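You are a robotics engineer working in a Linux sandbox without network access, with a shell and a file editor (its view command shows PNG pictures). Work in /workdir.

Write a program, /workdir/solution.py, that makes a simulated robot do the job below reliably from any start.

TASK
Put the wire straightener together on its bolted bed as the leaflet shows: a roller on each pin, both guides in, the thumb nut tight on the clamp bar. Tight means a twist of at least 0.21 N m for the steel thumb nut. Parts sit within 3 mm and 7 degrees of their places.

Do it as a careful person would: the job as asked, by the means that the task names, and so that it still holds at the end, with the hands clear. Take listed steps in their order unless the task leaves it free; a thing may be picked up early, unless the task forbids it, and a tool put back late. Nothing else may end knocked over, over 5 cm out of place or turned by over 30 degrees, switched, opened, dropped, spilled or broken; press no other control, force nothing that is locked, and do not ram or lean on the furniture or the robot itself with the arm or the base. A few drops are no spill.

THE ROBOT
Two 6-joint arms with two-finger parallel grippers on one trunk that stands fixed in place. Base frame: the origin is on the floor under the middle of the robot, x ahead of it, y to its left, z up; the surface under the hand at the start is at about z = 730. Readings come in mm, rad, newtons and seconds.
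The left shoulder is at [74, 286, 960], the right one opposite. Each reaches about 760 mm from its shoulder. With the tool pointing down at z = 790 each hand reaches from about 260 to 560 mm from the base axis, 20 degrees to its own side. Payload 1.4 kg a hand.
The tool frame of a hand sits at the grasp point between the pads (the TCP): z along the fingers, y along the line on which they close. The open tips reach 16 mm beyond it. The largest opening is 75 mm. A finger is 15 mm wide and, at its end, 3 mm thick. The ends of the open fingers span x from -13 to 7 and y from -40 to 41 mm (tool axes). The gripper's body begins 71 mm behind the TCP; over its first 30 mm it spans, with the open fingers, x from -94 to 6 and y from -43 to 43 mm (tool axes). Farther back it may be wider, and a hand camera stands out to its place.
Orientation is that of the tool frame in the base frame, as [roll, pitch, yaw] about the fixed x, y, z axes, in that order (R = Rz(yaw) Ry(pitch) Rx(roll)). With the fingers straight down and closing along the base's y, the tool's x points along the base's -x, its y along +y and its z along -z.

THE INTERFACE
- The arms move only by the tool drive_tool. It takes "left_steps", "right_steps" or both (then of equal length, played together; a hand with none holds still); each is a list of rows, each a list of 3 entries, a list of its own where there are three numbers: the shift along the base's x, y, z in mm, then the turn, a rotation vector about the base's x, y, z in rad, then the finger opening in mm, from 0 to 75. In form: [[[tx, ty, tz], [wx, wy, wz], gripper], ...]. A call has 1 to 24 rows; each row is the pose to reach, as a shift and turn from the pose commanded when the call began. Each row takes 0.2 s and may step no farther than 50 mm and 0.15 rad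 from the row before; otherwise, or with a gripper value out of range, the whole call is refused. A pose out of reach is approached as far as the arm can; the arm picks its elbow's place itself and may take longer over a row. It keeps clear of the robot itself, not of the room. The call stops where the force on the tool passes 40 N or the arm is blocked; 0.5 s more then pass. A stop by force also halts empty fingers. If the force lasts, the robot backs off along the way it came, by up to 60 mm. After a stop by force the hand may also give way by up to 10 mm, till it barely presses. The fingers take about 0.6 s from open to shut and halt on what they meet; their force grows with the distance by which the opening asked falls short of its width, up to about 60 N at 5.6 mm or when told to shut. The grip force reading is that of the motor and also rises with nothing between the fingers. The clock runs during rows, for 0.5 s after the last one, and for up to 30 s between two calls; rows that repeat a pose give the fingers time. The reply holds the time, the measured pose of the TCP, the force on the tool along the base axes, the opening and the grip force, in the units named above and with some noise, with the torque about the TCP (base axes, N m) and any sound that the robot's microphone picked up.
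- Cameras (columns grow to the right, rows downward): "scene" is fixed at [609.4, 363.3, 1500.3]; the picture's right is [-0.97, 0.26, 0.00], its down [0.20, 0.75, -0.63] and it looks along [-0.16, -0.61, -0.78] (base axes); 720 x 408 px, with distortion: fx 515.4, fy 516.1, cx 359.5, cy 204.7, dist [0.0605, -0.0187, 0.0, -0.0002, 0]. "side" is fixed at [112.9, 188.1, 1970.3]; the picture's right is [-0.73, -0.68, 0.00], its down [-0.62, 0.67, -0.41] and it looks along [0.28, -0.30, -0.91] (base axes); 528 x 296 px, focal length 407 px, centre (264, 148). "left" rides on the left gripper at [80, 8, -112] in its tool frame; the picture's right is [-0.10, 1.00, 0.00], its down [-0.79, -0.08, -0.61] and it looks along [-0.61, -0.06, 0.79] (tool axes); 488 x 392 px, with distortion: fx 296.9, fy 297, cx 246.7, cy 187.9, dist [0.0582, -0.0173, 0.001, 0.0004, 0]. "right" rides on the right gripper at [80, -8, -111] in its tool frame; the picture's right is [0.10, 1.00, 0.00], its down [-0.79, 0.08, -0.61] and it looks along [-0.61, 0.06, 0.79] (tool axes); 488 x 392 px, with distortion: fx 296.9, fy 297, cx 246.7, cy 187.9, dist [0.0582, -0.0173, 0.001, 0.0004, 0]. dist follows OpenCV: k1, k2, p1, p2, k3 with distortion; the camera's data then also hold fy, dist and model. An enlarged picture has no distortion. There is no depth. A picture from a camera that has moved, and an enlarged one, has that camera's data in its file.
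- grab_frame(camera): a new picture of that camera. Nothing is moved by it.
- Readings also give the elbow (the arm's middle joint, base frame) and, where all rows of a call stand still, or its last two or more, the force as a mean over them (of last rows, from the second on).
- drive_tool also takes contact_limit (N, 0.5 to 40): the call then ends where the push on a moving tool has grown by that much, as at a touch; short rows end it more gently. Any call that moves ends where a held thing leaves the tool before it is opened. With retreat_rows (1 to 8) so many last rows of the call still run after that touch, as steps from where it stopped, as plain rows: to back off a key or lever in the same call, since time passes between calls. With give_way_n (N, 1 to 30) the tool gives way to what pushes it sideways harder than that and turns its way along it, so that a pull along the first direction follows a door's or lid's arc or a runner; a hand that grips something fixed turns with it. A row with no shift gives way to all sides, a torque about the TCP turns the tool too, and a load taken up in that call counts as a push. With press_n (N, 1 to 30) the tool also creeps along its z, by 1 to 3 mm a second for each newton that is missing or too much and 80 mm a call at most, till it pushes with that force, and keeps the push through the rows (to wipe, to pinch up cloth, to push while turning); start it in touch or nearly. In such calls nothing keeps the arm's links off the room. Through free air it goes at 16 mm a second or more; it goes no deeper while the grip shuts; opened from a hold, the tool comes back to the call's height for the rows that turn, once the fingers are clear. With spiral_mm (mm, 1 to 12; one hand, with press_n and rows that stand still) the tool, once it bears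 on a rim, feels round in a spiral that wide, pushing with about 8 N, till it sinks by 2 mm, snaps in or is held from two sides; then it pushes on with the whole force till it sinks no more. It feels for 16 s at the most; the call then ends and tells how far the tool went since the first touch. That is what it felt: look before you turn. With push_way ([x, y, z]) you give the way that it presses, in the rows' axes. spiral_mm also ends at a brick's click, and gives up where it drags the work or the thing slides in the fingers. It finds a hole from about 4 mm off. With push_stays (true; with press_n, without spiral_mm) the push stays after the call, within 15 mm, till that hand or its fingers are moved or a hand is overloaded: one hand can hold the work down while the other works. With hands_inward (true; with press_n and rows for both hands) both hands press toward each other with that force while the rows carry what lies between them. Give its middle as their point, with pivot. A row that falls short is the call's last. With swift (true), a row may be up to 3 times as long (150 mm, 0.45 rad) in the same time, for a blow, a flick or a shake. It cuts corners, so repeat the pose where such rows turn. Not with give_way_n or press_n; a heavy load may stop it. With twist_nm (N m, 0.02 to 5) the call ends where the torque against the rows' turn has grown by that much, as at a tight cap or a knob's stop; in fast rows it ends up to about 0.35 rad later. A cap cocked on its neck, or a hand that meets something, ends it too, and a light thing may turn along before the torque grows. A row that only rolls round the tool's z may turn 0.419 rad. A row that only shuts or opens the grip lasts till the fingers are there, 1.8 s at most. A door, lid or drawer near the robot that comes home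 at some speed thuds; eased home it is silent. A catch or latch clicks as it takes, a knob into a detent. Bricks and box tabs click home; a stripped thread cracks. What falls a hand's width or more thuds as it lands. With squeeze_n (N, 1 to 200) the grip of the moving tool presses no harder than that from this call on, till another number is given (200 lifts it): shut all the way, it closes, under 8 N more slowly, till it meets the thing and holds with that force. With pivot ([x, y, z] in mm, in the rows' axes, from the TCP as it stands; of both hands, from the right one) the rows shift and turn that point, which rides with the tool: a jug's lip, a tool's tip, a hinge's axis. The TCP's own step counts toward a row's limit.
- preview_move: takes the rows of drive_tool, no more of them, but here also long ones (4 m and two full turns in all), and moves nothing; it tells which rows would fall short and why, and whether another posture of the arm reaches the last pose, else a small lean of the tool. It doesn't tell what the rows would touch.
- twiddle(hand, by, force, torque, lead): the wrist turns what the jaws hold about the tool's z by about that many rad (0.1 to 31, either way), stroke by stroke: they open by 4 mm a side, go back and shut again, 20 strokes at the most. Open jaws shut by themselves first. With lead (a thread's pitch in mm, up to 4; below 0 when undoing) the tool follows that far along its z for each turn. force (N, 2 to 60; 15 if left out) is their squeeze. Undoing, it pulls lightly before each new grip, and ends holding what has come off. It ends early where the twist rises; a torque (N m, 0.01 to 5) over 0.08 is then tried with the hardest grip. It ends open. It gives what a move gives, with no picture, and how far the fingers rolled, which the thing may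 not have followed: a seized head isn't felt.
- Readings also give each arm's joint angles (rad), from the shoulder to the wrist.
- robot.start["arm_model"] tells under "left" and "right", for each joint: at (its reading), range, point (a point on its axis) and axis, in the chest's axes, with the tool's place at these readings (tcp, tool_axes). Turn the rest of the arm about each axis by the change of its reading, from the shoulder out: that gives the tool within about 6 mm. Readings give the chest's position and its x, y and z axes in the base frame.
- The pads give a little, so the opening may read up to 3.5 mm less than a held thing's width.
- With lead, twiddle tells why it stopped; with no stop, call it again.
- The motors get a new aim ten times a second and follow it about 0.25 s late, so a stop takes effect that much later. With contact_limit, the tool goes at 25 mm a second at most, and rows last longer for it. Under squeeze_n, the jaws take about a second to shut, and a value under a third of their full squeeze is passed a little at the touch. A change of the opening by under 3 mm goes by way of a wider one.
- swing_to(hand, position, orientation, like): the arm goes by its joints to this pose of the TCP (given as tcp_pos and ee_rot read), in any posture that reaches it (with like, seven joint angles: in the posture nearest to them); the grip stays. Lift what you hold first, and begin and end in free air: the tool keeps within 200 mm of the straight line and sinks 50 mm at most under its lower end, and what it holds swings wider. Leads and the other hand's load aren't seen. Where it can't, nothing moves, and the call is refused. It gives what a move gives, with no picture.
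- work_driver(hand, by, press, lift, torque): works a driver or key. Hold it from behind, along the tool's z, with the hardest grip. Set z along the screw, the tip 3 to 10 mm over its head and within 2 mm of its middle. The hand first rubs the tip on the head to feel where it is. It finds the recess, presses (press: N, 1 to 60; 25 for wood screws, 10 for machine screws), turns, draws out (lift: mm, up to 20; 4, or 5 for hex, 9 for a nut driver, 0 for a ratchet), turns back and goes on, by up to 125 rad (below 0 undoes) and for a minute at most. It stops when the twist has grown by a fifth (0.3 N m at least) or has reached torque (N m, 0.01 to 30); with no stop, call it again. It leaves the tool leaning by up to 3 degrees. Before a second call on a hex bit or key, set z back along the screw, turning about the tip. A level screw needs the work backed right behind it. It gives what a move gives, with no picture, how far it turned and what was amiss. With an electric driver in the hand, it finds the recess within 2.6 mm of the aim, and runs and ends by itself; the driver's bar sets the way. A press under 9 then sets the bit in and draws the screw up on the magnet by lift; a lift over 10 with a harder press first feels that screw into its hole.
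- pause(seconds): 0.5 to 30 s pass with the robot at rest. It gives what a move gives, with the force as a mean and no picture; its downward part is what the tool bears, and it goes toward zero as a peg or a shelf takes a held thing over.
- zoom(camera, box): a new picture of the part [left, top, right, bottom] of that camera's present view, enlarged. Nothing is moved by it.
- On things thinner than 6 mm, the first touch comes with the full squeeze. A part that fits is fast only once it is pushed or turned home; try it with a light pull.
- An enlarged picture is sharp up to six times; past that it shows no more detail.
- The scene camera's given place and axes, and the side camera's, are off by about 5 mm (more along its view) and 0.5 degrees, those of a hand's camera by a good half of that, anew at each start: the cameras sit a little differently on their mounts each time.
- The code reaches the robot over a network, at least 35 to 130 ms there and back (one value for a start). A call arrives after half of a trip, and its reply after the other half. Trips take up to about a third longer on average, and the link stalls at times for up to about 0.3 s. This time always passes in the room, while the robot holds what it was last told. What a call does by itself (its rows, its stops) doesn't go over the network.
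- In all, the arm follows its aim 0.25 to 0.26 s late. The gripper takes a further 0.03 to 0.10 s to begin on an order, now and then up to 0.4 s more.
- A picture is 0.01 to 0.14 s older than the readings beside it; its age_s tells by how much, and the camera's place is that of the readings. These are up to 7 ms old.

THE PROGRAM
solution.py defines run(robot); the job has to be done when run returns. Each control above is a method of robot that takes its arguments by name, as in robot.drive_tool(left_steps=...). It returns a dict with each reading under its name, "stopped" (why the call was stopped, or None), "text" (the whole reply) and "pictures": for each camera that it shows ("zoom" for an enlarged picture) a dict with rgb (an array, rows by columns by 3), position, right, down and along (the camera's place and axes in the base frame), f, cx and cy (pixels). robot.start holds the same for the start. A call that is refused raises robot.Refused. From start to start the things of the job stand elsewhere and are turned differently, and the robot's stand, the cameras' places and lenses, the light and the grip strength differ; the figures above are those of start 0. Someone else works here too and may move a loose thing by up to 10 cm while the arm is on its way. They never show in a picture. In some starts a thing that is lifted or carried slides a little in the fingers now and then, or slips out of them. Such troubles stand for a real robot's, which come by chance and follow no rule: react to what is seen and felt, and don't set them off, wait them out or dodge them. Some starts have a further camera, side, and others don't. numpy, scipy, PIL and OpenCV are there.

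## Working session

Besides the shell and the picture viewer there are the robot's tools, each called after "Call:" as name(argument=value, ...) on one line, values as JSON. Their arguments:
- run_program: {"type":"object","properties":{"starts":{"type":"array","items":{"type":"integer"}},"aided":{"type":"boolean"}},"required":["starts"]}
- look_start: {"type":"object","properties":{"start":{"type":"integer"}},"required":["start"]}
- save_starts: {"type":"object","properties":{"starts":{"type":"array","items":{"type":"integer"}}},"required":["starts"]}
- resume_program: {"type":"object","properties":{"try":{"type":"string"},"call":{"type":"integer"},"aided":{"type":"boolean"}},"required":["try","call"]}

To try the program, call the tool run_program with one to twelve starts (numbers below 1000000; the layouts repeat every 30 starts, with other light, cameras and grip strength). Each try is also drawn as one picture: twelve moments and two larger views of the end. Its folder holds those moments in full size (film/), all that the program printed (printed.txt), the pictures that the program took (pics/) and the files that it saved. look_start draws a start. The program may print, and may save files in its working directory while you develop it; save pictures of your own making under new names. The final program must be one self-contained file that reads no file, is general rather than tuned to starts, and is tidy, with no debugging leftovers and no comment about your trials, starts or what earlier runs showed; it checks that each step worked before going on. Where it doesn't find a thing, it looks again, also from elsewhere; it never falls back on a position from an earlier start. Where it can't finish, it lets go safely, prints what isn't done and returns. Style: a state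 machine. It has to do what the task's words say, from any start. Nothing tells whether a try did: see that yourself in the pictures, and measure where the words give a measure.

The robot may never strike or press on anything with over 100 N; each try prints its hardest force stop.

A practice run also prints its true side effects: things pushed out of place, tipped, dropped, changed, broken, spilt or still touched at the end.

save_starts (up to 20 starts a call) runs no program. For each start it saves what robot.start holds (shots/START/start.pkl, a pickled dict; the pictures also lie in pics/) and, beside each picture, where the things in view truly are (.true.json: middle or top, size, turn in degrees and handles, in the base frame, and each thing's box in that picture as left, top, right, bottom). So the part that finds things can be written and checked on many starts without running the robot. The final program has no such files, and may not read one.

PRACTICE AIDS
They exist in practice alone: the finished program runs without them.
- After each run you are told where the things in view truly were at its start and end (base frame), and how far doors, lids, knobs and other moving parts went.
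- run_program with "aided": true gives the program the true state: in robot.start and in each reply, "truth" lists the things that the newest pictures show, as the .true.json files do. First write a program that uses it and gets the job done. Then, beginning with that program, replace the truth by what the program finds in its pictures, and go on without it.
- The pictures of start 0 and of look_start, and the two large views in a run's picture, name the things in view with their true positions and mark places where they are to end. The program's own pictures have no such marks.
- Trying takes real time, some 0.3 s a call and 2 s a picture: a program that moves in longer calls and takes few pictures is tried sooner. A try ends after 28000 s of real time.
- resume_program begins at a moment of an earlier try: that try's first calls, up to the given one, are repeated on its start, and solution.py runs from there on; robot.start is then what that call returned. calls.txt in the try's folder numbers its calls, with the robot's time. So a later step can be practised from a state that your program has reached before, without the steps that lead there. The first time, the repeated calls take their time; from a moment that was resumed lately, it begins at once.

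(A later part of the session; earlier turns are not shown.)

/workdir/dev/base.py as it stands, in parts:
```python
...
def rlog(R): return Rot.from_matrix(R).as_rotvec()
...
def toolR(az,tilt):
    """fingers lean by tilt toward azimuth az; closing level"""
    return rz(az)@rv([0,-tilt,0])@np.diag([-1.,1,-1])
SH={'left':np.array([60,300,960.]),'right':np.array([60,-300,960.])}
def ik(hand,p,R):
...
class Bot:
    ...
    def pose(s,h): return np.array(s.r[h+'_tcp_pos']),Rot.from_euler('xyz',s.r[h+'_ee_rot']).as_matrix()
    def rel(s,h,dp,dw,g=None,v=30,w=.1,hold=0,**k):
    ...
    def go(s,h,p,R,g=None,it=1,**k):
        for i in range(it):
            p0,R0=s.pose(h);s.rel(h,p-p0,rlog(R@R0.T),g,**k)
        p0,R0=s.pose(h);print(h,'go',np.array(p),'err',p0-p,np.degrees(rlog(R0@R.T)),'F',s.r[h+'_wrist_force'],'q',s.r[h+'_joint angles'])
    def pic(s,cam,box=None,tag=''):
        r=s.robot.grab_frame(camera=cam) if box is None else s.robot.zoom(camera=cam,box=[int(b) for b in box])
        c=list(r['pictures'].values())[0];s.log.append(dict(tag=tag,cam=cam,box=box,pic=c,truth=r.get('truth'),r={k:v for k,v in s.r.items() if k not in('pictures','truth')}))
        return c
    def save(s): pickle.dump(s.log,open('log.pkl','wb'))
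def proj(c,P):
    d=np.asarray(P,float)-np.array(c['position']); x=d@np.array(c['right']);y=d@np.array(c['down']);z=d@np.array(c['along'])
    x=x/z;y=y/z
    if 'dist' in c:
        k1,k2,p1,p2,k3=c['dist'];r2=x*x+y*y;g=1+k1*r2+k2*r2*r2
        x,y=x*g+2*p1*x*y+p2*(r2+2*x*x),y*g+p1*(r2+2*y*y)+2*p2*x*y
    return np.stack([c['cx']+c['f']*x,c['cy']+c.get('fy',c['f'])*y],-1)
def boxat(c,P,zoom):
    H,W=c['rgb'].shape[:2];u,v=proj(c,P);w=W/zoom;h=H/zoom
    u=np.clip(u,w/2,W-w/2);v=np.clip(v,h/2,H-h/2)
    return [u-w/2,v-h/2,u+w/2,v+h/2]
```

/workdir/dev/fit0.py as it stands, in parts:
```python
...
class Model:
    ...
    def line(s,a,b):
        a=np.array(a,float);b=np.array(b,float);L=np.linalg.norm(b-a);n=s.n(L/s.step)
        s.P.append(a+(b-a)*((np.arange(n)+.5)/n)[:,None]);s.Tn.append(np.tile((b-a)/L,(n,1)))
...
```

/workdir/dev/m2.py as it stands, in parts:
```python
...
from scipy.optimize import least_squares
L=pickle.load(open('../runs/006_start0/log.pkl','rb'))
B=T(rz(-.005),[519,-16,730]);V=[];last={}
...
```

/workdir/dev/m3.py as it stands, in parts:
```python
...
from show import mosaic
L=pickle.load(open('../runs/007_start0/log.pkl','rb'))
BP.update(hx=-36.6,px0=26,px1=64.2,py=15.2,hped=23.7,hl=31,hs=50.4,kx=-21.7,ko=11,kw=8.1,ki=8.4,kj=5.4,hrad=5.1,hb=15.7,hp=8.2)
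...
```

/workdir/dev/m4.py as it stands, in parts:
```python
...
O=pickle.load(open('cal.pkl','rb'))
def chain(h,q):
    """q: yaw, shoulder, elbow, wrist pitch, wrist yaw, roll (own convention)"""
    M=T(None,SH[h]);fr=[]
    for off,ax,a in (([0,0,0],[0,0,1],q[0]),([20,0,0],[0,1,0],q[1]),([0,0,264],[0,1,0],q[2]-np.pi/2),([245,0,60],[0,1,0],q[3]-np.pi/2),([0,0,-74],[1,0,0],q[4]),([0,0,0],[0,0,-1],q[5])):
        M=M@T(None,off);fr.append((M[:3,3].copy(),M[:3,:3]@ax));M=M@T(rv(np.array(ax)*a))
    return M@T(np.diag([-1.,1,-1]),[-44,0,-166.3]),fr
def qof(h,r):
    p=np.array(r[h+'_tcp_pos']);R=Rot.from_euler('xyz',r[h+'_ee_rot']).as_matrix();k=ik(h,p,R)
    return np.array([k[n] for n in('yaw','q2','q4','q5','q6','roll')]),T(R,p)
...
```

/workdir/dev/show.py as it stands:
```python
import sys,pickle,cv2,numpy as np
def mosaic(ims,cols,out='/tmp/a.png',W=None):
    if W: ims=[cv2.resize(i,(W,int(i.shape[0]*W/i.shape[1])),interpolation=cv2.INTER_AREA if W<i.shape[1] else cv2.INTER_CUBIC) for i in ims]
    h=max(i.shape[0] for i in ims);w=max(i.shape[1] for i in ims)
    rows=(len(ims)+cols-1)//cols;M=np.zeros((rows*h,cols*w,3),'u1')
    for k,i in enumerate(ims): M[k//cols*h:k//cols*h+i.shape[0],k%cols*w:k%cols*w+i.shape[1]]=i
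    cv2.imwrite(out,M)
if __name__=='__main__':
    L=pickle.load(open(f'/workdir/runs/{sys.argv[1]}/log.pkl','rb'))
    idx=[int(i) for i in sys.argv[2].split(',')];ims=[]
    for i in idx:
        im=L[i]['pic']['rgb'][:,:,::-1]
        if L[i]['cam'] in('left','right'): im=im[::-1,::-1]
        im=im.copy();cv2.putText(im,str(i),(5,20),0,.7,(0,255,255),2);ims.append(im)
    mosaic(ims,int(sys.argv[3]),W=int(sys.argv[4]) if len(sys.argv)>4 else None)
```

```bash
cd /workdir/dev; cat > m5.py <<'E'
from fit0 import *
for s in (0,2,4,6,12,14):
    P=pickle.load(open(f'../shots/{s}/start.pkl','rb'))['pictures'];best=[]
    for a,b in (('scene','side'),):
      for y in range(-420,-900,-10):
        X,Z=np.meshgrid(np.arange(400,950,4.),np.arange(760,1100,4.));Q=np.stack([X,X*0+y,Z],-1);G=[];ok=True
        for c in (P[a],P[b]):
            uv=proj(c,Q).astype('f4');im=cv2.remap(c['rgb'].astype('f4'),uv[...,0],uv[...,1],1);g=np.log(im.sum(2)+1)
            ok=ok&cv2.erode(((im[...,0]>1.35*im[...,2])&(im[...,0]>50)&(im[...,0]<1.5*im[...,1])).astype('u1'),np.ones((15,15),'u1')).astype(bool)
            G.append(cv2.GaussianBlur(g,(0,0),1.5)-cv2.GaussianBlur(g,(0,0),5))
        if ok.sum()>500:best.append((round(np.corrcoef(G[0][ok],G[1][ok])[0,1],2),y,ok.sum()))
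    print(s,sorted(best)[::-1][:3])
E
python3 m5.py
cat > e4.py <<'E'
def run(robot):
    import time
    b=Bot(robot);D=np.radians
    sc=robot.start['pictures']['scene']
    b.go('left',np.array([230,380,1020.]),toolR(0.3,0))
    b.go('right',np.array([230,-330,1020.]),toolR(0,0))
    b.pic('scene',None,'full')
    H,W=sc['rgb'].shape[:2]
    for u in (0.3,.7):
        for v in (0.27,.73):
            b.pic('scene',[W*u-W/4,H*v-H/4,W*u+W/4,H*v+H/4],'tile')
    T=[]
    for l in b.log:
        for t in l['truth']:
            if 'size' in t and not any(t['name']==u['name'] and t['centre']==u['centre'] for u in T):T.append(t)
    done=set()
    for t in T:
        if t['name'] in done or t['name'] not in('slide block','clamp bar','steel thumb nut','pin rack','wire guide','grooved roller'):continue
        p=np.array(t['centre']);h='left' if p[1]>0 else 'right';d=p-SH[h];a=np.arctan2(d[1],d[0]);r=np.hypot(*d[:2])
        if not 280<r<590:continue
        done.add(t['name']);R=toolR(a,.5);q=np.r_[p[:2],830]+12*np.array([np.cos(a),np.sin(a),0])
        b.go(h,q+[0,0,40],R);b.go(h,q,R);c=b.pic(h,None,t['name']);b.pic(h,boxat(c,p,2.2),t['name'])
        b.go(h,np.array([280,SH[h][1],950.]),toolR(0,0.2))
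    h='right';b.go(h,np.array([480,-100,880.]),toolR(.4,.4))
    out=[];cmd=np.zeros(3)
    def note(tag):
        out.append((tag,b.r['time_s'],cmd.copy(),b.pose(h),b.r[h+'_wrist_force'],b.r[h+'_joint angles']))
    note('0')
    for d in ([60,0,0],[0,60,0],[0,0,-50],[-60,0,0],[0,-60,0],[0,0,50]):
        b.rel(h,d,[0,0,0]);cmd+=d;note('move')
        for k in (.5,2):b.r=robot.pause(seconds=k);note('pause')
        b.rel(h,[0,0,0],[0,0,0]);note('zero')
    b.log.append(dict(tag='dyn',out=out,T=T))
    b.save()
E
sed -i "s/p0,R0=s.pose(h);print(h,'go'.*/pass/" base.py; cat base.py e4.py > ../solution.py
```

```text
0 [(np.float64(0.38), -470, np.int64(4635)), (np.float64(0.22), -480, np.int64(4623)), (np.float64(0.17), -460, np.int64(4641))]
2 [(np.float64(0.32), -470, np.int64(3510)), (np.float64(0.31), -460, np.int64(3551)), (np.float64(0.27), -480, np.int64(3477))]
4 [(np.float64(0.24), -460, np.int64(4027)), (np.float64(0.21), -470, np.int64(4018)), (np.float64(0.2), -480, np.int64(3988))]
6 [(np.float64(0.27), -690, np.int64(870)), (np.float64(0.26), -680, np.int64(962)), (np.float64(0.24), -450, np.int64(2647))]
12 [(np.float64(0.87), -480, np.int64(3177)), (np.float64(0.85), -470, np.int64(3151)), (np.float64(0.73), -490, np.int64(3206))]
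14 [(np.float64(0.1), -460, np.int64(2175)), (np.float64(0.09), -530, np.int64(1112)), (np.float64(0.08), -450, np.int64(2187))]
```

Call:
run_program(starts=[5,9,19,14], aided=true)

```text
start 5: the program ran to its end; ended at 59 s after 47 calls; force stops 0; side effects: none; picture: runs/008_start5/film.png
truly, at the start (base frame, mm): slide block middle [510.0, 170.0, 738.0], turned -74.0 degrees; axle pin middle [429.0, -280.0, 763.0], turned -56.0 degrees; grooved roller middle [346.0, -279.0, 737.0], turned 42.0 degrees; axle pin middle [461.0, -259.0, 763.0], turned -56.0 degrees; grooved roller middle [648.0, -247.0, 737.0], turned -171.0 degrees; axle pin middle [492.0, -238.0, 763.0], turned -56.0 degrees; grooved roller middle [433.0, -75.0, 737.0], turned -127.0 degrees; axle pin middle [524.0, -217.0, 763.0], turned -56.0 degrees; grooved roller middle [643.0, -325.0, 737.0], turned -32.0 degrees; axle pin middle [555.0, -196.0, 763.0], turned -56.0 degrees; grooved roller middle [426.0, -401.0, 737.0], turned -54.0 degrees; wire guide middle [292.0, -322.0, 748.0], turned 59.0 degrees; wire guide middle [499.0, -19.0, 748.0], turned -1.0 degrees; clamp bar middle [755.0, -255.0, 736.0], turned 100.0 degrees; steel thumb nut middle [318.0, -219.0, 737.0], turned 138.0 degrees; pin rack middle [492.0, -238.0, 743.0], turned -56.0 degrees
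truly, at the end (base frame, mm): slide block middle [510.0, 170.0, 738.0], turned -74.0 degrees; axle pin middle [429.0, -280.0, 763.0], turned -56.0 degrees; grooved roller middle [346.0, -279.0, 737.0], turned 42.0 degrees; axle pin middle [461.0, -259.0, 763.0], turned -56.0 degrees; grooved roller middle [648.0, -247.0, 737.0], turned -171.0 degrees; axle pin middle [492.0, -238.0, 763.0], turned -56.0 degrees; grooved roller middle [433.0, -75.0, 737.0], turned -127.0 degrees; axle pin middle [524.0, -217.0, 763.0], turned -56.0 degrees; grooved roller middle [643.0, -325.0, 737.0], turned -32.0 degrees; axle pin middle [555.0, -196.0, 763.0], turned -56.0 degrees; grooved roller middle [426.0, -401.0, 737.0], turned -54.0 degrees; wire guide middle [292.0, -322.0, 748.0], turned 59.0 degrees; wire guide middle [499.0, -19.0, 748.0], turned -1.0 degrees; clamp bar middle [755.0, -255.0, 736.0], turned 100.0 degrees; steel thumb nut middle [318.0, -219.0, 737.0], turned 138.0 degrees; pin rack middle [492.0, -238.0, 743.0], turned -56.0 degrees
truly, parts that move: brown reel box right front ear turns from 90 (shut) to 0 (open) degrees: -0 at the start, -0 to -0 on the way, -0 at the end

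start 9: the program ran to its end; ended at 73 s after 52 calls; force stops 0; side effects: none; picture: runs/008_start9/film.png
truly, at the start (base frame, mm): slide block middle [267.0, 68.0, 738.0], turned -158.0 degrees; axle pin middle [438.0, 26.0, 763.0], turned -43.0 degrees; grooved roller middle [648.0, -26.0, 737.0], turned -38.0 degrees; axle pin middle [464.0, 53.0, 763.0], turned -43.0 degrees; grooved roller middle [523.0, 19.0, 737.0], turned 55.0 degrees; axle pin middle [490.0, 81.0, 763.0], turned -43.0 degrees; grooved roller middle [684.0, 72.0, 737.0], turned -122.0 degrees; axle pin middle [516.0, 109.0, 763.0], turned -43.0 degrees; grooved roller middle [489.0, -45.0, 737.0], turned 82.0 degrees; axle pin middle [542.0, 136.0, 763.0], turned -43.0 degrees; grooved roller middle [312.0, -14.0, 737.0], turned 118.0 degrees; wire guide middle [399.0, 115.0, 748.0], turned -115.0 degrees; wire guide middle [621.0, 102.0, 748.0], turned 109.0 degrees; clamp bar middle [586.0, -67.0, 736.0], turned -173.0 degrees; steel thumb nut middle [270.0, 237.0, 737.0], turned -95.0 degrees; pin rack middle [490.0, 81.0, 743.0], turned -43.0 degrees
truly, at the end (base frame, mm): slide block middle [267.0, 68.0, 738.0], turned -158.0 degrees; axle pin middle [438.0, 26.0, 763.0], turned -43.0 degrees; grooved roller middle [648.0, -26.0, 737.0], turned -38.0 degrees; axle pin middle [464.0, 53.0, 763.0], turned -43.0 degrees; grooved roller middle [523.0, 19.0, 737.0], turned 55.0 degrees; axle pin middle [490.0, 81.0, 763.0], turned -43.0 degrees; grooved roller middle [684.0, 72.0, 737.0], turned -122.0 degrees; axle pin middle [516.0, 109.0, 763.0], turned -43.0 degrees; grooved roller middle [489.0, -45.0, 737.0], turned 82.0 degrees; axle pin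 middle [542.0, 136.0, 763.0], turned -43.0 degrees; wire guide middle [399.0, 115.0, 748.0], turned -115.0 degrees; wire guide middle [621.0, 102.0, 748.0], turned 109.0 degrees; clamp bar middle [586.0, -67.0, 736.0], turned -173.0 degrees; steel thumb nut middle [270.0, 237.0, 737.0], turned -95.0 degrees; pin rack middle [490.0, 81.0, 743.0], turned -43.0 degrees; green reel middle [173.0, 449.0, 740.0], turned -45.0 degrees

start 19: the program ran to its end; ended at 67 s after 52 calls; force stops 0; side effects: none; picture: runs/008_start19/film.png
truly, at the start (base frame, mm): slide block middle [294.0, 131.0, 738.0], turned 104.0 degrees; axle pin middle [288.0, -179.0, 763.0], turned -97.0 degrees; grooved roller middle [311.0, -358.0, 737.0], turned -59.0 degrees; axle pin middle [326.0, -184.0, 763.0], turned -97.0 degrees; grooved roller middle [585.0, -166.0, 737.0], turned -39.0 degrees; axle pin middle [364.0, -189.0, 763.0], turned -97.0 degrees; grooved roller middle [467.0, -320.0, 737.0], turned 75.0 degrees; axle pin middle [401.0, -194.0, 763.0], turned -97.0 degrees; grooved roller middle [219.0, -337.0, 737.0], turned 23.0 degrees; axle pin middle [439.0, -199.0, 763.0], turned -97.0 degrees; grooved roller middle [558.0, -316.0, 737.0], turned 116.0 degrees; wire guide middle [315.0, -127.0, 748.0], turned 126.0 degrees; wire guide middle [423.0, 121.0, 748.0], turned -55.0 degrees; clamp bar middle [299.0, 9.0, 736.0], turned -50.0 degrees; steel thumb nut middle [187.0, -264.0, 737.0], turned 109.0 degrees; pin rack middle [364.0, -189.0, 743.0], turned -97.0 degrees
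truly, at the end (base frame, mm): slide block middle [294.0, 131.0, 738.0], turned 104.0 degrees; axle pin middle [288.0, -179.0, 763.0], turned -97.0 degrees; grooved roller middle [311.0, -358.0, 737.0], turned -59.0 degrees; axle pin middle [326.0, -184.0, 763.0], turned -97.0 degrees; grooved roller middle [585.0, -166.0, 737.0], turned -39.0 degrees; axle pin middle [364.0, -189.0, 763.0], turned -97.0 degrees; grooved roller middle [467.0, -320.0, 737.0], turned 75.0 degrees; axle pin middle [401.0, -194.0, 763.0], turned -97.0 degrees; grooved roller middle [219.0, -337.0, 737.0], turned 23.0 degrees; axle pin middle [439.0, -199.0, 763.0], turned -97.0 degrees; grooved roller middle [558.0, -316.0, 737.0], turned 116.0 degrees; wire guide middle [315.0, -127.0, 748.0], turned 126.0 degrees; wire guide middle [423.0, 121.0, 748.0], turned -55.0 degrees; clamp bar middle [299.0, 9.0, 736.0], turned -50.0 degrees; steel thumb nut middle [187.0, -264.0, 737.0], turned 109.0 degrees; pin rack middle [364.0, -189.0, 743.0], turned -97.0 degrees
truly, parts that move: brown reel box right front ear turns from 90 (shut) to 0 (open) degrees: -0 at the start, -0 to -0 on the way, -0 at the end

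start 14: the program ran to its end; ended at 73 s after 57 calls; force stops 1, the hardest at 42 N; side effects: none; picture: runs/008_start14/film.png
truly, at the start (base frame, mm): slide block middle [482.0, 175.0, 738.0], turned -127.0 degrees; axle pin middle [451.0, -220.0, 763.0], turned -80.0 degrees; grooved roller middle [455.0, 23.0, 737.0], turned -55.0 degrees; axle pin middle [489.0, -213.0, 763.0], turned -80.0 degrees; grooved roller middle [378.0, -368.0, 737.0], turned 24.0 degrees; axle pin middle [526.0, -207.0, 763.0], turned -80.0 degrees; grooved roller middle [303.0, -148.0, 737.0], turned 38.0 degrees; axle pin middle [564.0, -200.0, 763.0], turned -80.0 degrees; grooved roller middle [502.0, -352.0, 737.0], turned 159.0 degrees; axle pin middle [601.0, -194.0, 763.0], turned -80.0 degrees; grooved roller middle [449.0, -42.0, 737.0], turned 121.0 degrees; wire guide middle [671.0, -30.0, 748.0], turned -121.0 degrees; wire guide middle [548.0, -438.0, 748.0], turned 50.0 degrees; clamp bar middle [446.0, 99.0, 736.0], turned 91.0 degrees; steel thumb nut middle [590.0, -333.0, 737.0], turned 130.0 degrees; brown reel box right front ear middle [375.0, 413.0, 731.0], turned to -0.0 degrees (shut 90.0, open 0.0)
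truly, at the end (base frame, mm): slide block middle [482.0, 175.0, 738.0], turned -127.0 degrees; axle pin middle [451.0, -220.0, 763.0], turned -80.0 degrees; grooved roller middle [455.0, 23.0, 737.0], turned -55.0 degrees; axle pin middle [489.0, -213.0, 763.0], turned -80.0 degrees; grooved roller middle [378.0, -368.0, 737.0], turned 24.0 degrees; axle pin middle [526.0, -207.0, 763.0], turned -80.0 degrees; grooved roller middle [303.0, -148.0, 737.0], turned 38.0 degrees; axle pin middle [564.0, -200.0, 763.0], turned -80.0 degrees; grooved roller middle [502.0, -352.0, 737.0], turned 159.0 degrees; axle pin middle [601.0, -194.0, 763.0], turned -80.0 degrees; grooved roller middle [449.0, -42.0, 737.0], turned 121.0 degrees; wire guide middle [671.0, -30.0, 748.0], turned -121.0 degrees; wire guide middle [548.0, -438.0, 748.0], turned 50.0 degrees; clamp bar middle [446.0, 99.0, 736.0], turned 91.0 degrees; steel thumb nut middle [590.0, -333.0, 737.0], turned 130.0 degrees; pin rack middle [526.0, -207.0, 743.0], turned -80.0 degrees
truly, parts that move: brown reel box right front ear turns from 90 (shut) to 0 (open) degrees: -0 at the start, -0 to -0 on the way, -0 at the end
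  ! stopped in row 3 (right hand): the force on the tool passed its limit at 42 N (the readings are from after the stop); the commanded pose is now the measured one ['stops so far: 1, the hardest at 42 N', 'stopped in row 3 (right hand): the force on the tool passed its limit at 42 N (the readings are from after the stop); the commanded pose is now the measured one']
  ! None ['stops so far: 1, the hardest at 42 N']
  ! None ['stops so far: 1, the hardest at 42 N']
  ! None ['stops so far: 1, the hardest at 42 N']
  ! None ['stops so far: 1, the hardest at 42 N']
  ! None ['stops so far: 1, the hardest at 42 N']
  ! None ['stops so far: 1, the hardest at 42 N']
  ! None ['stops so far: 1, the hardest at 42 N']
  ! None ['stops so far: 1, the hardest at 42 N']
  ! None ['stops so far: 1, the hardest at 42 N']
  ! None ['stops so far: 1, the hardest at 42 N']
  ! None ['stops so far: 1, the hardest at 42 N']
  ! None ['stops so far: 1, the hardest at 42 N']
  ! None ['stops so far: 1, the hardest at 42 N']
  ! None ['stops so far: 1, the hardest at 42 N']
  ! None ['stops so far: 1, the hardest at 42 N']
  ! None ['stops so far: 1, the hardest at 42 N']
  ! None ['stops so far: 1, the hardest at 42 N']
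  ! None ['stops so far: 1, the hardest at 42 N']
  ! None ['stops so far: 1, the hardest at 42 N']
  ! None ['stops so far: 1, the hardest at 42 N']
```

```bash
cd /workdir/runs; ls -d *; stat -c '%y %n' 0{08,09,10,11}*/solution.py 0{08,09,10,11}*/log.pkl
```

```text
002_start0
003_start0
005_start0
006_start0
007_start0
008_start14
008_start19
008_start5
008_start9
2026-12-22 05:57:59.393740660 +0000 008_start14/solution.py
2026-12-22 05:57:57.300574694 +0000 008_start19/solution.py
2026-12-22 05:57:58.909873749 +0000 008_start5/solution.py
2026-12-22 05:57:58.027434961 +0000 008_start9/solution.py
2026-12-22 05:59:26.629785675 +0000 008_start14/log.pkl
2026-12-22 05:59:15.981785286 +0000 008_start19/log.pkl
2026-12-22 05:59:07.205784965 +0000 008_start5/log.pkl
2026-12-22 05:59:19.709785422 +0000 008_start9/log.pklstat: cannot statx '009*/solution.py': No such file or directory
stat: cannot statx '010*/solution.py': No such file or directory
stat: cannot statx '011*/solution.py': No such file or directory
stat: cannot statx '009*/log.pkl': No such file or directory
stat: cannot statx '010*/log.pkl': No such file or directory
stat: cannot statx '011*/log.pkl': No such file or directory
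```

```bash
cd /workdir/dev; cat > m6.py <<'E'
from fit0 import *
from m4 import *
from show import mosaic
import glob
for s in (5,19):
    L=pickle.load(open(f'../runs/008_start{s}/log.pkl','rb'));o=L[-1]['out'];p0,R0=o[0][3]
    for tag,t,cmd,(p,R),F,q in o[:13 if s==19 else 99]:
        if tag!='zero':print(tag,t,p-p0-cmd,np.degrees(rlog(R@R0.T)),F)
ims=[]
for s in (5,9,19,14):
    L=pickle.load(open(f'../runs/008_start{s}/log.pkl','rb'))
    ims+=[l['pic']['rgb'][::-1,::-1,::-1] for l in L[:-1] if l['cam']!='scene' and l['box'] is not None][:6]
print(len(ims));mosaic(ims,6,W=320)
print(open('../runs/008_start14/calls.txt').read()[:700].replace('\n','; '));print(sorted(glob.glob('../runs/008_start14/film/*')))
mosaic([cv2.imread(f) for f in sorted(glob.glob('../runs/008_start14/film/*'))[2:6]],4,'/tmp/b.png',480)
E
python3 m6.py
```

```text
0 26.8 [0. 0. 0.] [0. 0. 0.] [-3.1, -2.1, -0.5]
move 27.7 [7.8 1.3 2.2] [-0.1  -2.09 -0.27] [-3.7, -1.3, -0.1]
pause 28.8 [ 4.3 -0.2  1.3] [-0.48 -1.07 -0.07] [-1.4, -1.0, 0.5]
pause 31.3 [ 4.3 -0.2  1.1] [-0.48 -1.07 -0.07] [-2.0, 0.0, 0.9]
move 33.0 [4.2 3.7 1.6] [ 0.6  -1.36  1.89] [-3.8, -1.9, -0.4]
pause 34.1 [2.2 2.  1.3] [ 0.03 -0.74  1.38] [-5.0, -2.3, -0.1]
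pause 36.6 [2.3 2.1 1.3] [ 0.03 -0.74  1.38] [-5.0, -3.1, -0.2]
move 38.4 [-3.6 -1.6  1.3] [-0.73  0.74  1.29] [-0.3, 0.4, 1.3]
pause 39.4 [-0.1  0.5  1.5] [-0.24 -0.11  1.27] [-0.2, 0.3, 1.1]
pause 42.0 [-0.1  0.2  1.3] [-0.29 -0.    1.33] [-2.2, -0.5, 0.1]
move 43.7 [-4.1 -3.1 -4.5] [-1.11  1.45  1.67] [2.4, 2.6, -1.0]
pause 44.8 [-0.8 -1.2 -3.9] [-0.62  0.48  1.34] [3.0, 2.6, -0.6]
pause 47.3 [-0.9 -1.3 -3.8] [-0.71  0.44  1.3 ] [2.8, 1.3, -1.5]
move 49.1 [-1.  -3.4 -3.5] [-1.34  0.55 -0.57] [2.5, 2.2, -0.7]
pause 50.1 [ 0.7 -2.8 -3.4] [-1.04  0.24 -0.06] [3.0, 1.2, -0.7]
pause 52.7 [ 0.6 -2.8 -3.3] [-1.04  0.24 -0.06] [2.8, 0.7, -0.5]
move 54.4 [ 6.9  0.  -3.1] [-0.26 -1.29 -0.02] [0.1, 0.9, -1.7]
pause 55.4 [ 3.1 -1.7 -3.4] [-0.74 -0.44 -0.06] [0.8, -0.2, -1.2]
pause 58.0 [ 3.2 -1.6 -3. ] [-0.74 -0.44 -0.06] [0.8, 0.2, -0.9]
0 33.9 [0. 0. 0.] [0. 0. 0.] [-3.0, -1.5, -0.7]
move 34.9 [9.5 0.3 3.6] [-0.06 -2.38 -0.47] [-2.5, -1.6, -0.4]
pause 36.0 [ 5.2 -1.4  1.9] [-0.42 -1.23 -0.19] [-4.4, -2.9, -1.5]
pause 38.6 [ 5.3 -1.3  1.9] [-0.42 -1.23 -0.19] [-4.9, -2.4, -0.2]
move 40.4 [6.5 3.3 3.9] [ 0.7  -1.63  1.49] [-3.7, -1.9, -0.9]
pause 41.5 [4.  2.2 2.4] [ 0.18 -0.98  1.  ] [-4.7, -2.7, -1.7]
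pause 44.1 [4.1 2.3 2.4] [ 0.18 -0.98  1.  ] [-3.7, -2.2, -0.5]
move 45.9 [-2.5 -2.5  2.2] [-0.74  0.81  0.82] [-0.2, 0.5, 0.9]
pause 46.9 [ 1.2 -0.7  2.1] [-0.27 -0.18  0.73] [0.9, 0.3, 0.0]
pause 49.5 [ 1.1 -0.8  1.8] [-0.29 -0.12  0.73] [-0.4, -0.4, 0.5]
16
1 1.2 s drive_tool; 2 2.7 s drive_tool; 3 2.8 s grab_frame; 4 2.9 s zoom; 5 3.0 s zoom; 6 3.0 s zoom; 7 3.1 s zoom; 8 6.3 s drive_tool; 9 7.3 s drive_tool; 10 7.3 s grab_frame; 11 7.4 s zoom; 12 10.0 s drive_tool; 13 13.0 s drive_tool; 14 13.9 s drive_tool; 15 14.0 s grab_frame; 16 14.1 s zoom; 17 17.1 s drive_tool; 18 20.2 s drive_tool; 19 21.7 s drive_tool; 20 21.7 s grab_frame; 21 21.8 s zoom; 22 24.6 s drive_tool; 23 27.1 s drive_tool; 24 28.1 s drive_tool; 25 28.2 s grab_frame; 26 28.2 s zoom; 27 30.8 s drive_tool; 28 33.8 s drive_tool; 29 34.8 s drive_tool; 30 34.9 s grab_frame; 31 34.9 s zoom; 32 38.0 s drive_tool; 33 40.6 s drive_tool; 34 41.5 s drive_tool; 35 42.6 s pause; 36 45.2 s pause; 37 46.0 s drive_tool; 38 47.0
['../runs/008_start14/film/00_0s.png', '../runs/008_start14/film/01_3s.png', '../runs/008_start14/film/02_10s.png', '../runs/008_start14/film/03_25s.png', '../runs/008_start14/film/04_31s.png', '../runs/008_start14/film/05_38s.png', '../runs/008_start14/film/06_45s.png', '../runs/008_start14/film/07_51s.png', '../runs/008_start14/film/08_56s.png', '../runs/008_start14/film/09_67s.png', '../runs/008_start14/film/10_72s.png', '../runs/008_start14/film/11_73s.png']
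```

View /tmp/a.png

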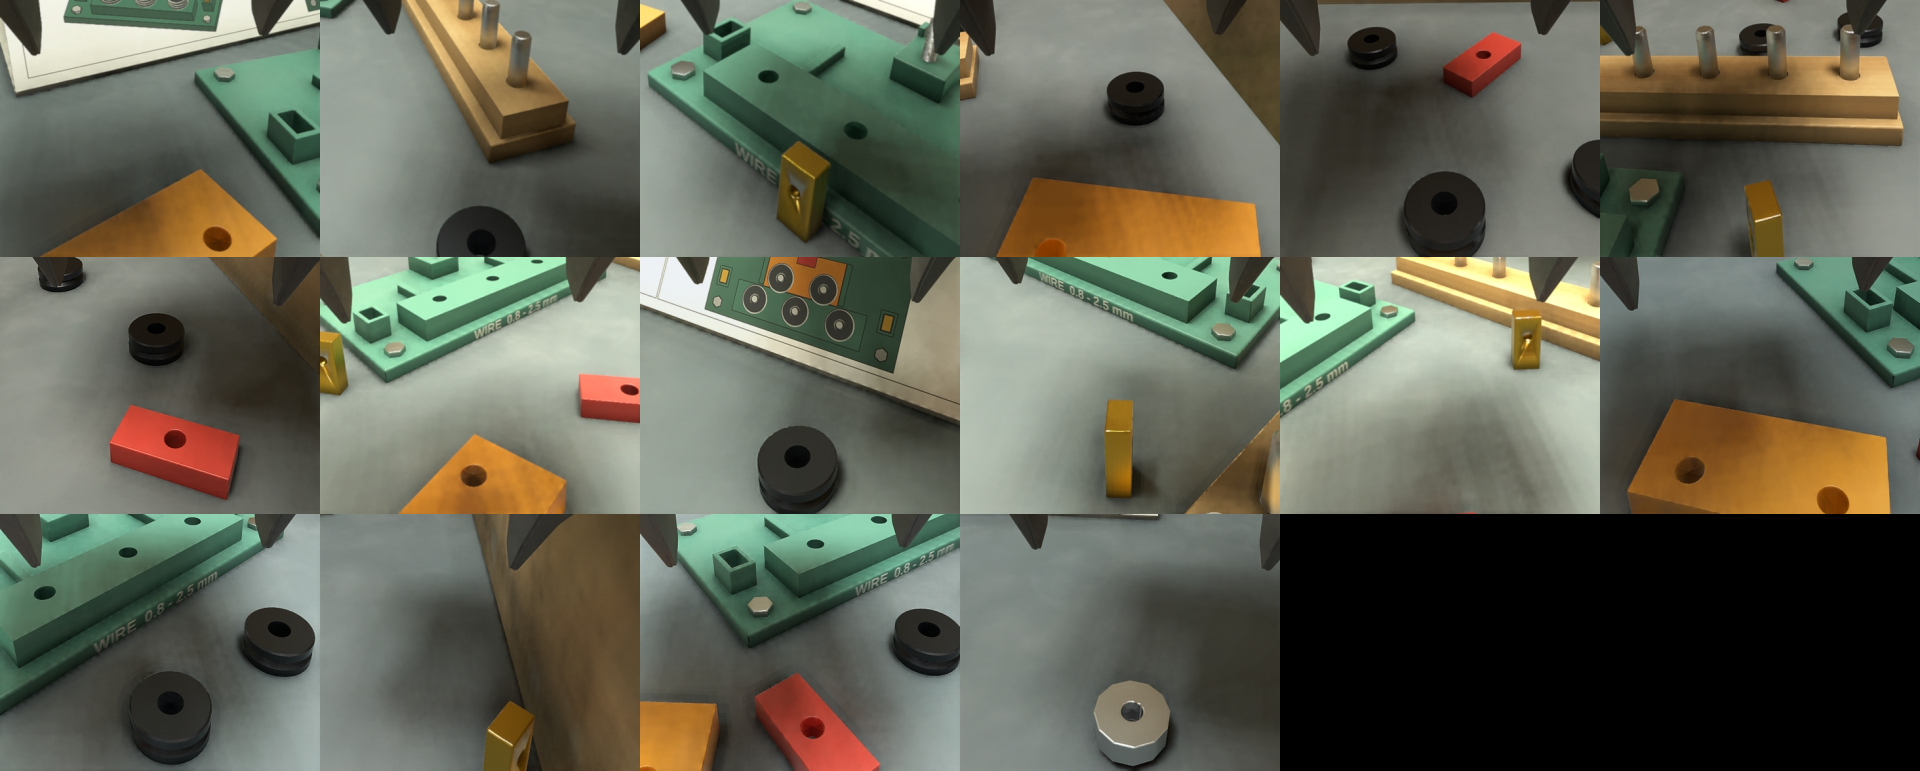

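View /tmp/b.png

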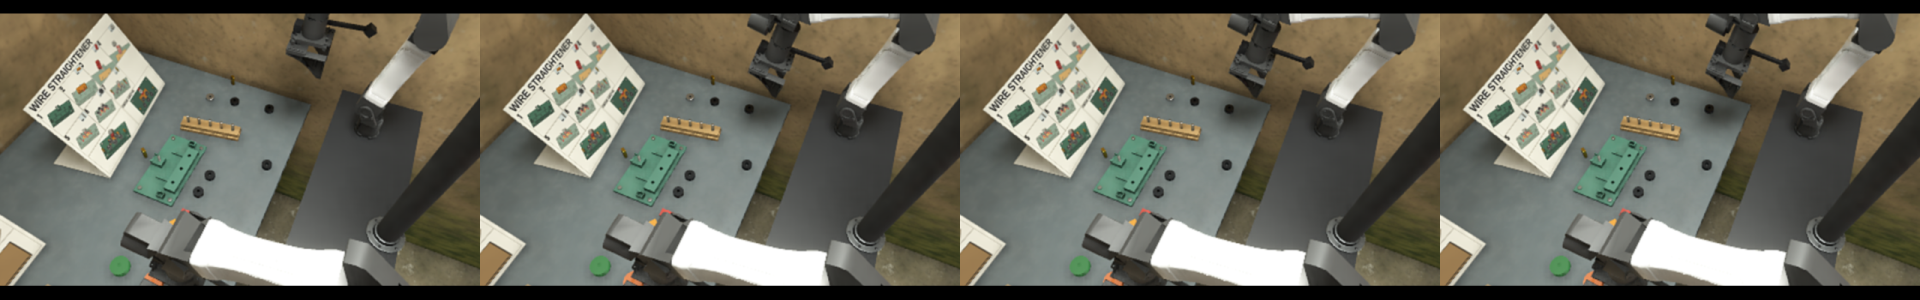

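```bash
cd /workdir/dev; cat > m7.py <<'E'
from fit0 import *
from show import mosaic
def plane(c,o,eu,ev,u0,u1,v0,v1,s,tick=10):
    U,V=np.meshgrid(np.arange(u0,u1,1/s),np.arange(v1,v0,-1/s))
    uv=proj(c,np.array(o)+U[...,None]*np.array(eu)+V[...,None]*np.array(ev)).astype('f4')
    im=cv2.remap(c['rgb'][:,:,::-1].copy(),uv[...,0],uv[...,1],cv2.INTER_CUBIC)
    for v in range(v0,v1,tick): cv2.line(im,(0,int((v1-v)*s)),(8,int((v1-v)*s)),(0,255,255)); cv2.putText(im,str(v),(10,int((v1-v)*s)+4),0,.35,(0,255,255))
    for u in range(u0,u1,tick): cv2.line(im,(int((u-u0)*s),0),(int((u-u0)*s),8),(0,255,255));cv2.putText(im,str(u),(int((u-u0)*s)-8,20),0,.35,(0,255,255))
    return im
if __name__=='__main__':
    ims=[]
    P=lambda s:pickle.load(open(f'../shots/{s}/start.pkl','rb'))
    ims.append(plane(P(1)['pictures']['scene'],[0,0,893],[0,1,0],[1,0,0],-500,500,-200,300,.6,100))
    ims.append(plane(P(5)['pictures']['scene'],[140,0,0],[0,1,0],[0,0,1],-500,500,600,1100,.6,100))
    L=pickle.load(open('../runs/006_start0/log.pkl','rb'))
    a=np.radians(-67);ims.append(plane(L[3]['pic'],[392,-102,746],[np.cos(a),np.sin(a),0],[-np.sin(a),np.cos(a),0],-60,60,-30,30,5))
    ims.append(plane(L[4]['pic'],[438,-193,756],[1,-.0175,0],[.0175,1,0],-120,120,-60,60,2.5,20))
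    ims.append(cv2.resize(L[4]['pic']['rgb'][:,:,::-1],(600,342)));ims.append(cv2.resize(L[6]['pic']['rgb'][100:300,200:550,::-1],(600,342)))
    # mean finger picture in the plane x=6 of the tool
    for h in SH:
        A=[]
        for s in list(range(20))+list(range(30,50)):
            d=P(s);R=Rot.from_euler('xyz',d[h+'_ee_rot']).as_matrix()
            A.append(plane(d['pictures'][h],np.array(d[h+'_tcp_pos'])+6*R[:,0],R[:,1],-R[:,2],-80,80,-30,70,3.7))
        ims.append(np.median(A,0).astype('u1'))
    L=pickle.load(open('../runs/007_start0/log.pkl','rb'));d=L[7]['r'];R=Rot.from_euler('xyz',d['left_ee_rot']).as_matrix()
    ims.append(plane(L[7]['pic'],np.array(d['left_tcp_pos'])+6*R[:,0],R[:,1],-R[:,2],-30,30,-20,20,9.5,5))
    mosaic(ims,3)
E
python3 m7.py
```

```text
(no output)
```

View /tmp/a.png

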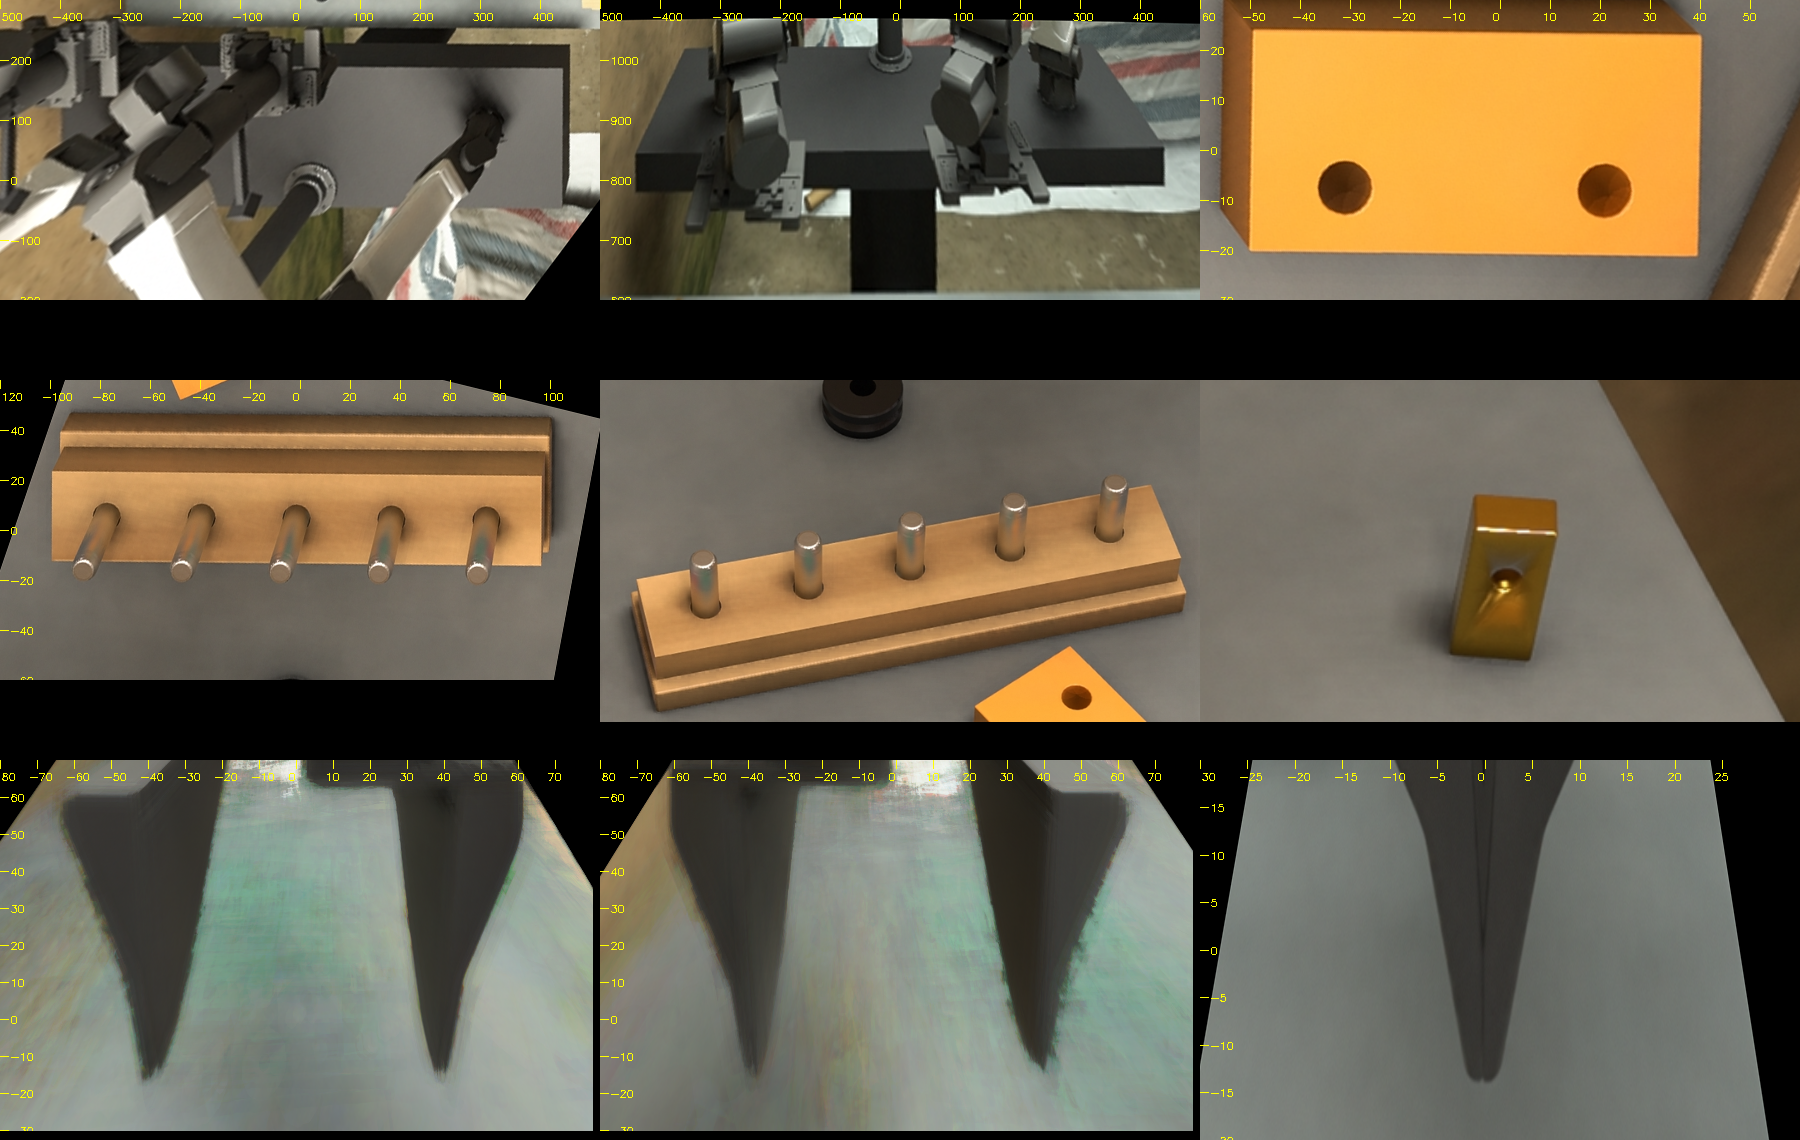

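```bash
cd /workdir/dev; cat > e5.py <<'E'
def run(robot):
    b=Bot(robot);h='right';rng=np.random.default_rng(0)
    b.go('left',np.array([230,380,1020.]),toolR(0.3,0))
    b.go(h,np.array([480,-100,900.]),toolR(.4,.4))
    p=np.array([540,-40,840.]);R=toolR(.45,.5)
    b.r=robot.swing_to(hand=h,position=p.tolist(),orientation=Rot.from_matrix(R).as_euler('xyz').tolist())
    k=ik(h,p,R);q=np.array([k[n] for n in('yaw','q2','q4','q5','q6','roll')]);q0=q.copy();C=T(R,p);d=np.ones(6);amp=np.radians([.8,1.2,1.6,2.5,2.5,3])
    for i in range(70):
        if i<48:
            d=np.where(abs(q-q0)>amp,-np.sign(q-q0),d);qn=q+d*amp/np.array([5,6,5.5,4.5,6.5,5])
        else: qn=q0+rng.uniform(-1,1,6)*amp
        rows=[]
        for f in ((.5,1,1,1) if i<60 else (.1,.35,.65,.9,1,1,1,1)):
            N=chain(h,q+(qn-q)*f)[0];rows.append([(N[:3,3]-C[:3,3]).tolist(),rlog(N[:3,:3]@C[:3,:3].T).tolist(),75])
        b.r=robot.drive_tool(right_steps=rows);C=N;q=qn;b.pic(h,None,q.copy())
    b.save()
E
python3 - <<'E'
import re
s=open('m4.py').read();ch=s[s.index('def chain'):s.index('def qof')]
f=open('fit0.py').read();t=f[f.index('def T('):f.index('inv=')]
open('../solution.py','w').write(open('base.py').read()+t+ch+open('e5.py').read())
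E
```

```text
(no output)
```

Call:
run_program(starts=[0,30])

```text
start 0: the program ran to its end; ended at 121 s after 143 calls; force stops 0; side effects: none; picture: runs/009_start0/film.png
truly, at the start (base frame, mm): slide block middle [392.0, -102.0, 738.0], turned -67.0 degrees; axle pin middle [362.0, -192.0, 763.0], turned -91.0 degrees; grooved roller middle [326.0, 96.0, 737.0], turned -173.0 degrees; axle pin middle [400.0, -193.0, 763.0], turned -91.0 degrees; grooved roller middle [299.0, -147.0, 737.0], turned 178.0 degrees; axle pin middle [438.0, -193.0, 763.0], turned -91.0 degrees; grooved roller middle [429.0, -295.0, 737.0], turned 151.0 degrees; axle pin middle [476.0, -194.0, 763.0], turned -91.0 degrees; grooved roller middle [316.0, -381.0, 737.0], turned -77.0 degrees; axle pin middle [514.0, -195.0, 763.0], turned -91.0 degrees; grooved roller middle [450.0, -358.0, 737.0], turned -98.0 degrees; wire guide middle [249.0, -284.0, 748.0], turned 70.0 degrees; wire guide middle [595.0, 54.0, 748.0], turned -50.0 degrees; clamp bar middle [593.0, -180.0, 736.0], turned -46.0 degrees; steel thumb nut middle [603.0, -267.0, 737.0], turned 159.0 degrees; pin rack middle [438.0, -193.0, 743.0], turned -91.0 degrees
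truly, at the end (base frame, mm): slide block middle [392.0, -102.0, 738.0], turned -67.0 degrees; axle pin middle [362.0, -192.0, 763.0], turned -91.0 degrees; grooved roller middle [326.0, 96.0, 737.0], turned -173.0 degrees; axle pin middle [400.0, -193.0, 763.0], turned -91.0 degrees; grooved roller middle [299.0, -147.0, 737.0], turned 178.0 degrees; axle pin middle [438.0, -193.0, 763.0], turned -91.0 degrees; grooved roller middle [429.0, -295.0, 737.0], turned 151.0 degrees; axle pin middle [476.0, -194.0, 763.0], turned -91.0 degrees; wire guide middle [249.0, -284.0, 748.0], turned 70.0 degrees; wire guide middle [595.0, 54.0, 748.0], turned -50.0 degrees; clamp bar middle [593.0, -180.0, 736.0], turned -46.0 degrees; steel thumb nut middle [603.0, -267.0, 737.0], turned 159.0 degrees; pin rack middle [438.0, -193.0, 743.0], turned -91.0 degrees; leaflet middle [790.0, -154.0, 863.0], turned -93.0 degrees; copper reel middle [390.0, 295.0, 740.0], turned -90.0 degrees; brown reel box right side middle [417.0, 413.0, 731.0], turned to 0.0 degrees (shut 90.0, open 0.0)
truly, parts that move: brown reel box right side turns from 90 (shut) to 0 (open) degrees: 0 at the start, 0 to 0 on the way, 0 at the end

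start 30: the program ran to its end; ended at 122 s after 143 calls; force stops 0; side effects: none; picture: runs/009_start30/film.png
truly, at the start (base frame, mm): slide block middle [392.0, -102.0, 738.0], turned -67.0 degrees; axle pin middle [362.0, -192.0, 763.0], turned -91.0 degrees; grooved roller middle [326.0, 96.0, 737.0], turned -173.0 degrees; axle pin middle [400.0, -193.0, 763.0], turned -91.0 degrees; grooved roller middle [299.0, -147.0, 737.0], turned 178.0 degrees; axle pin middle [438.0, -193.0, 763.0], turned -91.0 degrees; grooved roller middle [429.0, -295.0, 737.0], turned 151.0 degrees; axle pin middle [476.0, -194.0, 763.0], turned -91.0 degrees; grooved roller middle [316.0, -381.0, 737.0], turned -77.0 degrees; axle pin middle [514.0, -195.0, 763.0], turned -91.0 degrees; grooved roller middle [450.0, -358.0, 737.0], turned -98.0 degrees; wire guide middle [249.0, -284.0, 748.0], turned 70.0 degrees; wire guide middle [595.0, 54.0, 748.0], turned -50.0 degrees; clamp bar middle [593.0, -180.0, 736.0], turned -46.0 degrees; steel thumb nut middle [603.0, -267.0, 737.0], turned 159.0 degrees; pin rack middle [438.0, -193.0, 743.0], turned -91.0 degrees
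truly, at the end (base frame, mm): slide block middle [392.0, -102.0, 738.0], turned -67.0 degrees; axle pin middle [362.0, -192.0, 763.0], turned -91.0 degrees; grooved roller middle [326.0, 96.0, 737.0], turned -173.0 degrees; axle pin middle [400.0, -193.0, 763.0], turned -91.0 degrees; grooved roller middle [299.0, -147.0, 737.0], turned 178.0 degrees; axle pin middle [438.0, -193.0, 763.0], turned -91.0 degrees; grooved roller middle [429.0, -295.0, 737.0], turned 151.0 degrees; axle pin middle [476.0, -194.0, 763.0], turned -91.0 degrees; grooved roller middle [316.0, -381.0, 737.0], turned -77.0 degrees; wire guide middle [249.0, -284.0, 748.0], turned 70.0 degrees; wire guide middle [595.0, 54.0, 748.0], turned -50.0 degrees; clamp bar middle [593.0, -180.0, 736.0], turned -46.0 degrees; steel thumb nut middle [603.0, -267.0, 737.0], turned 159.0 degrees; pin rack middle [438.0, -193.0, 743.0], turned -91.0 degrees; leaflet middle [790.0, -154.0, 863.0], turned -93.0 degrees; brown reel box right front ear middle [325.0, 413.0, 731.0], turned to -0.0 degrees (shut 90.0, open 0.0)
truly, parts that move: brown reel box right front ear turns from 90 (shut) to 0 (open) degrees: -0 at the start, -0 to -0 on the way, -0 at the end
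```

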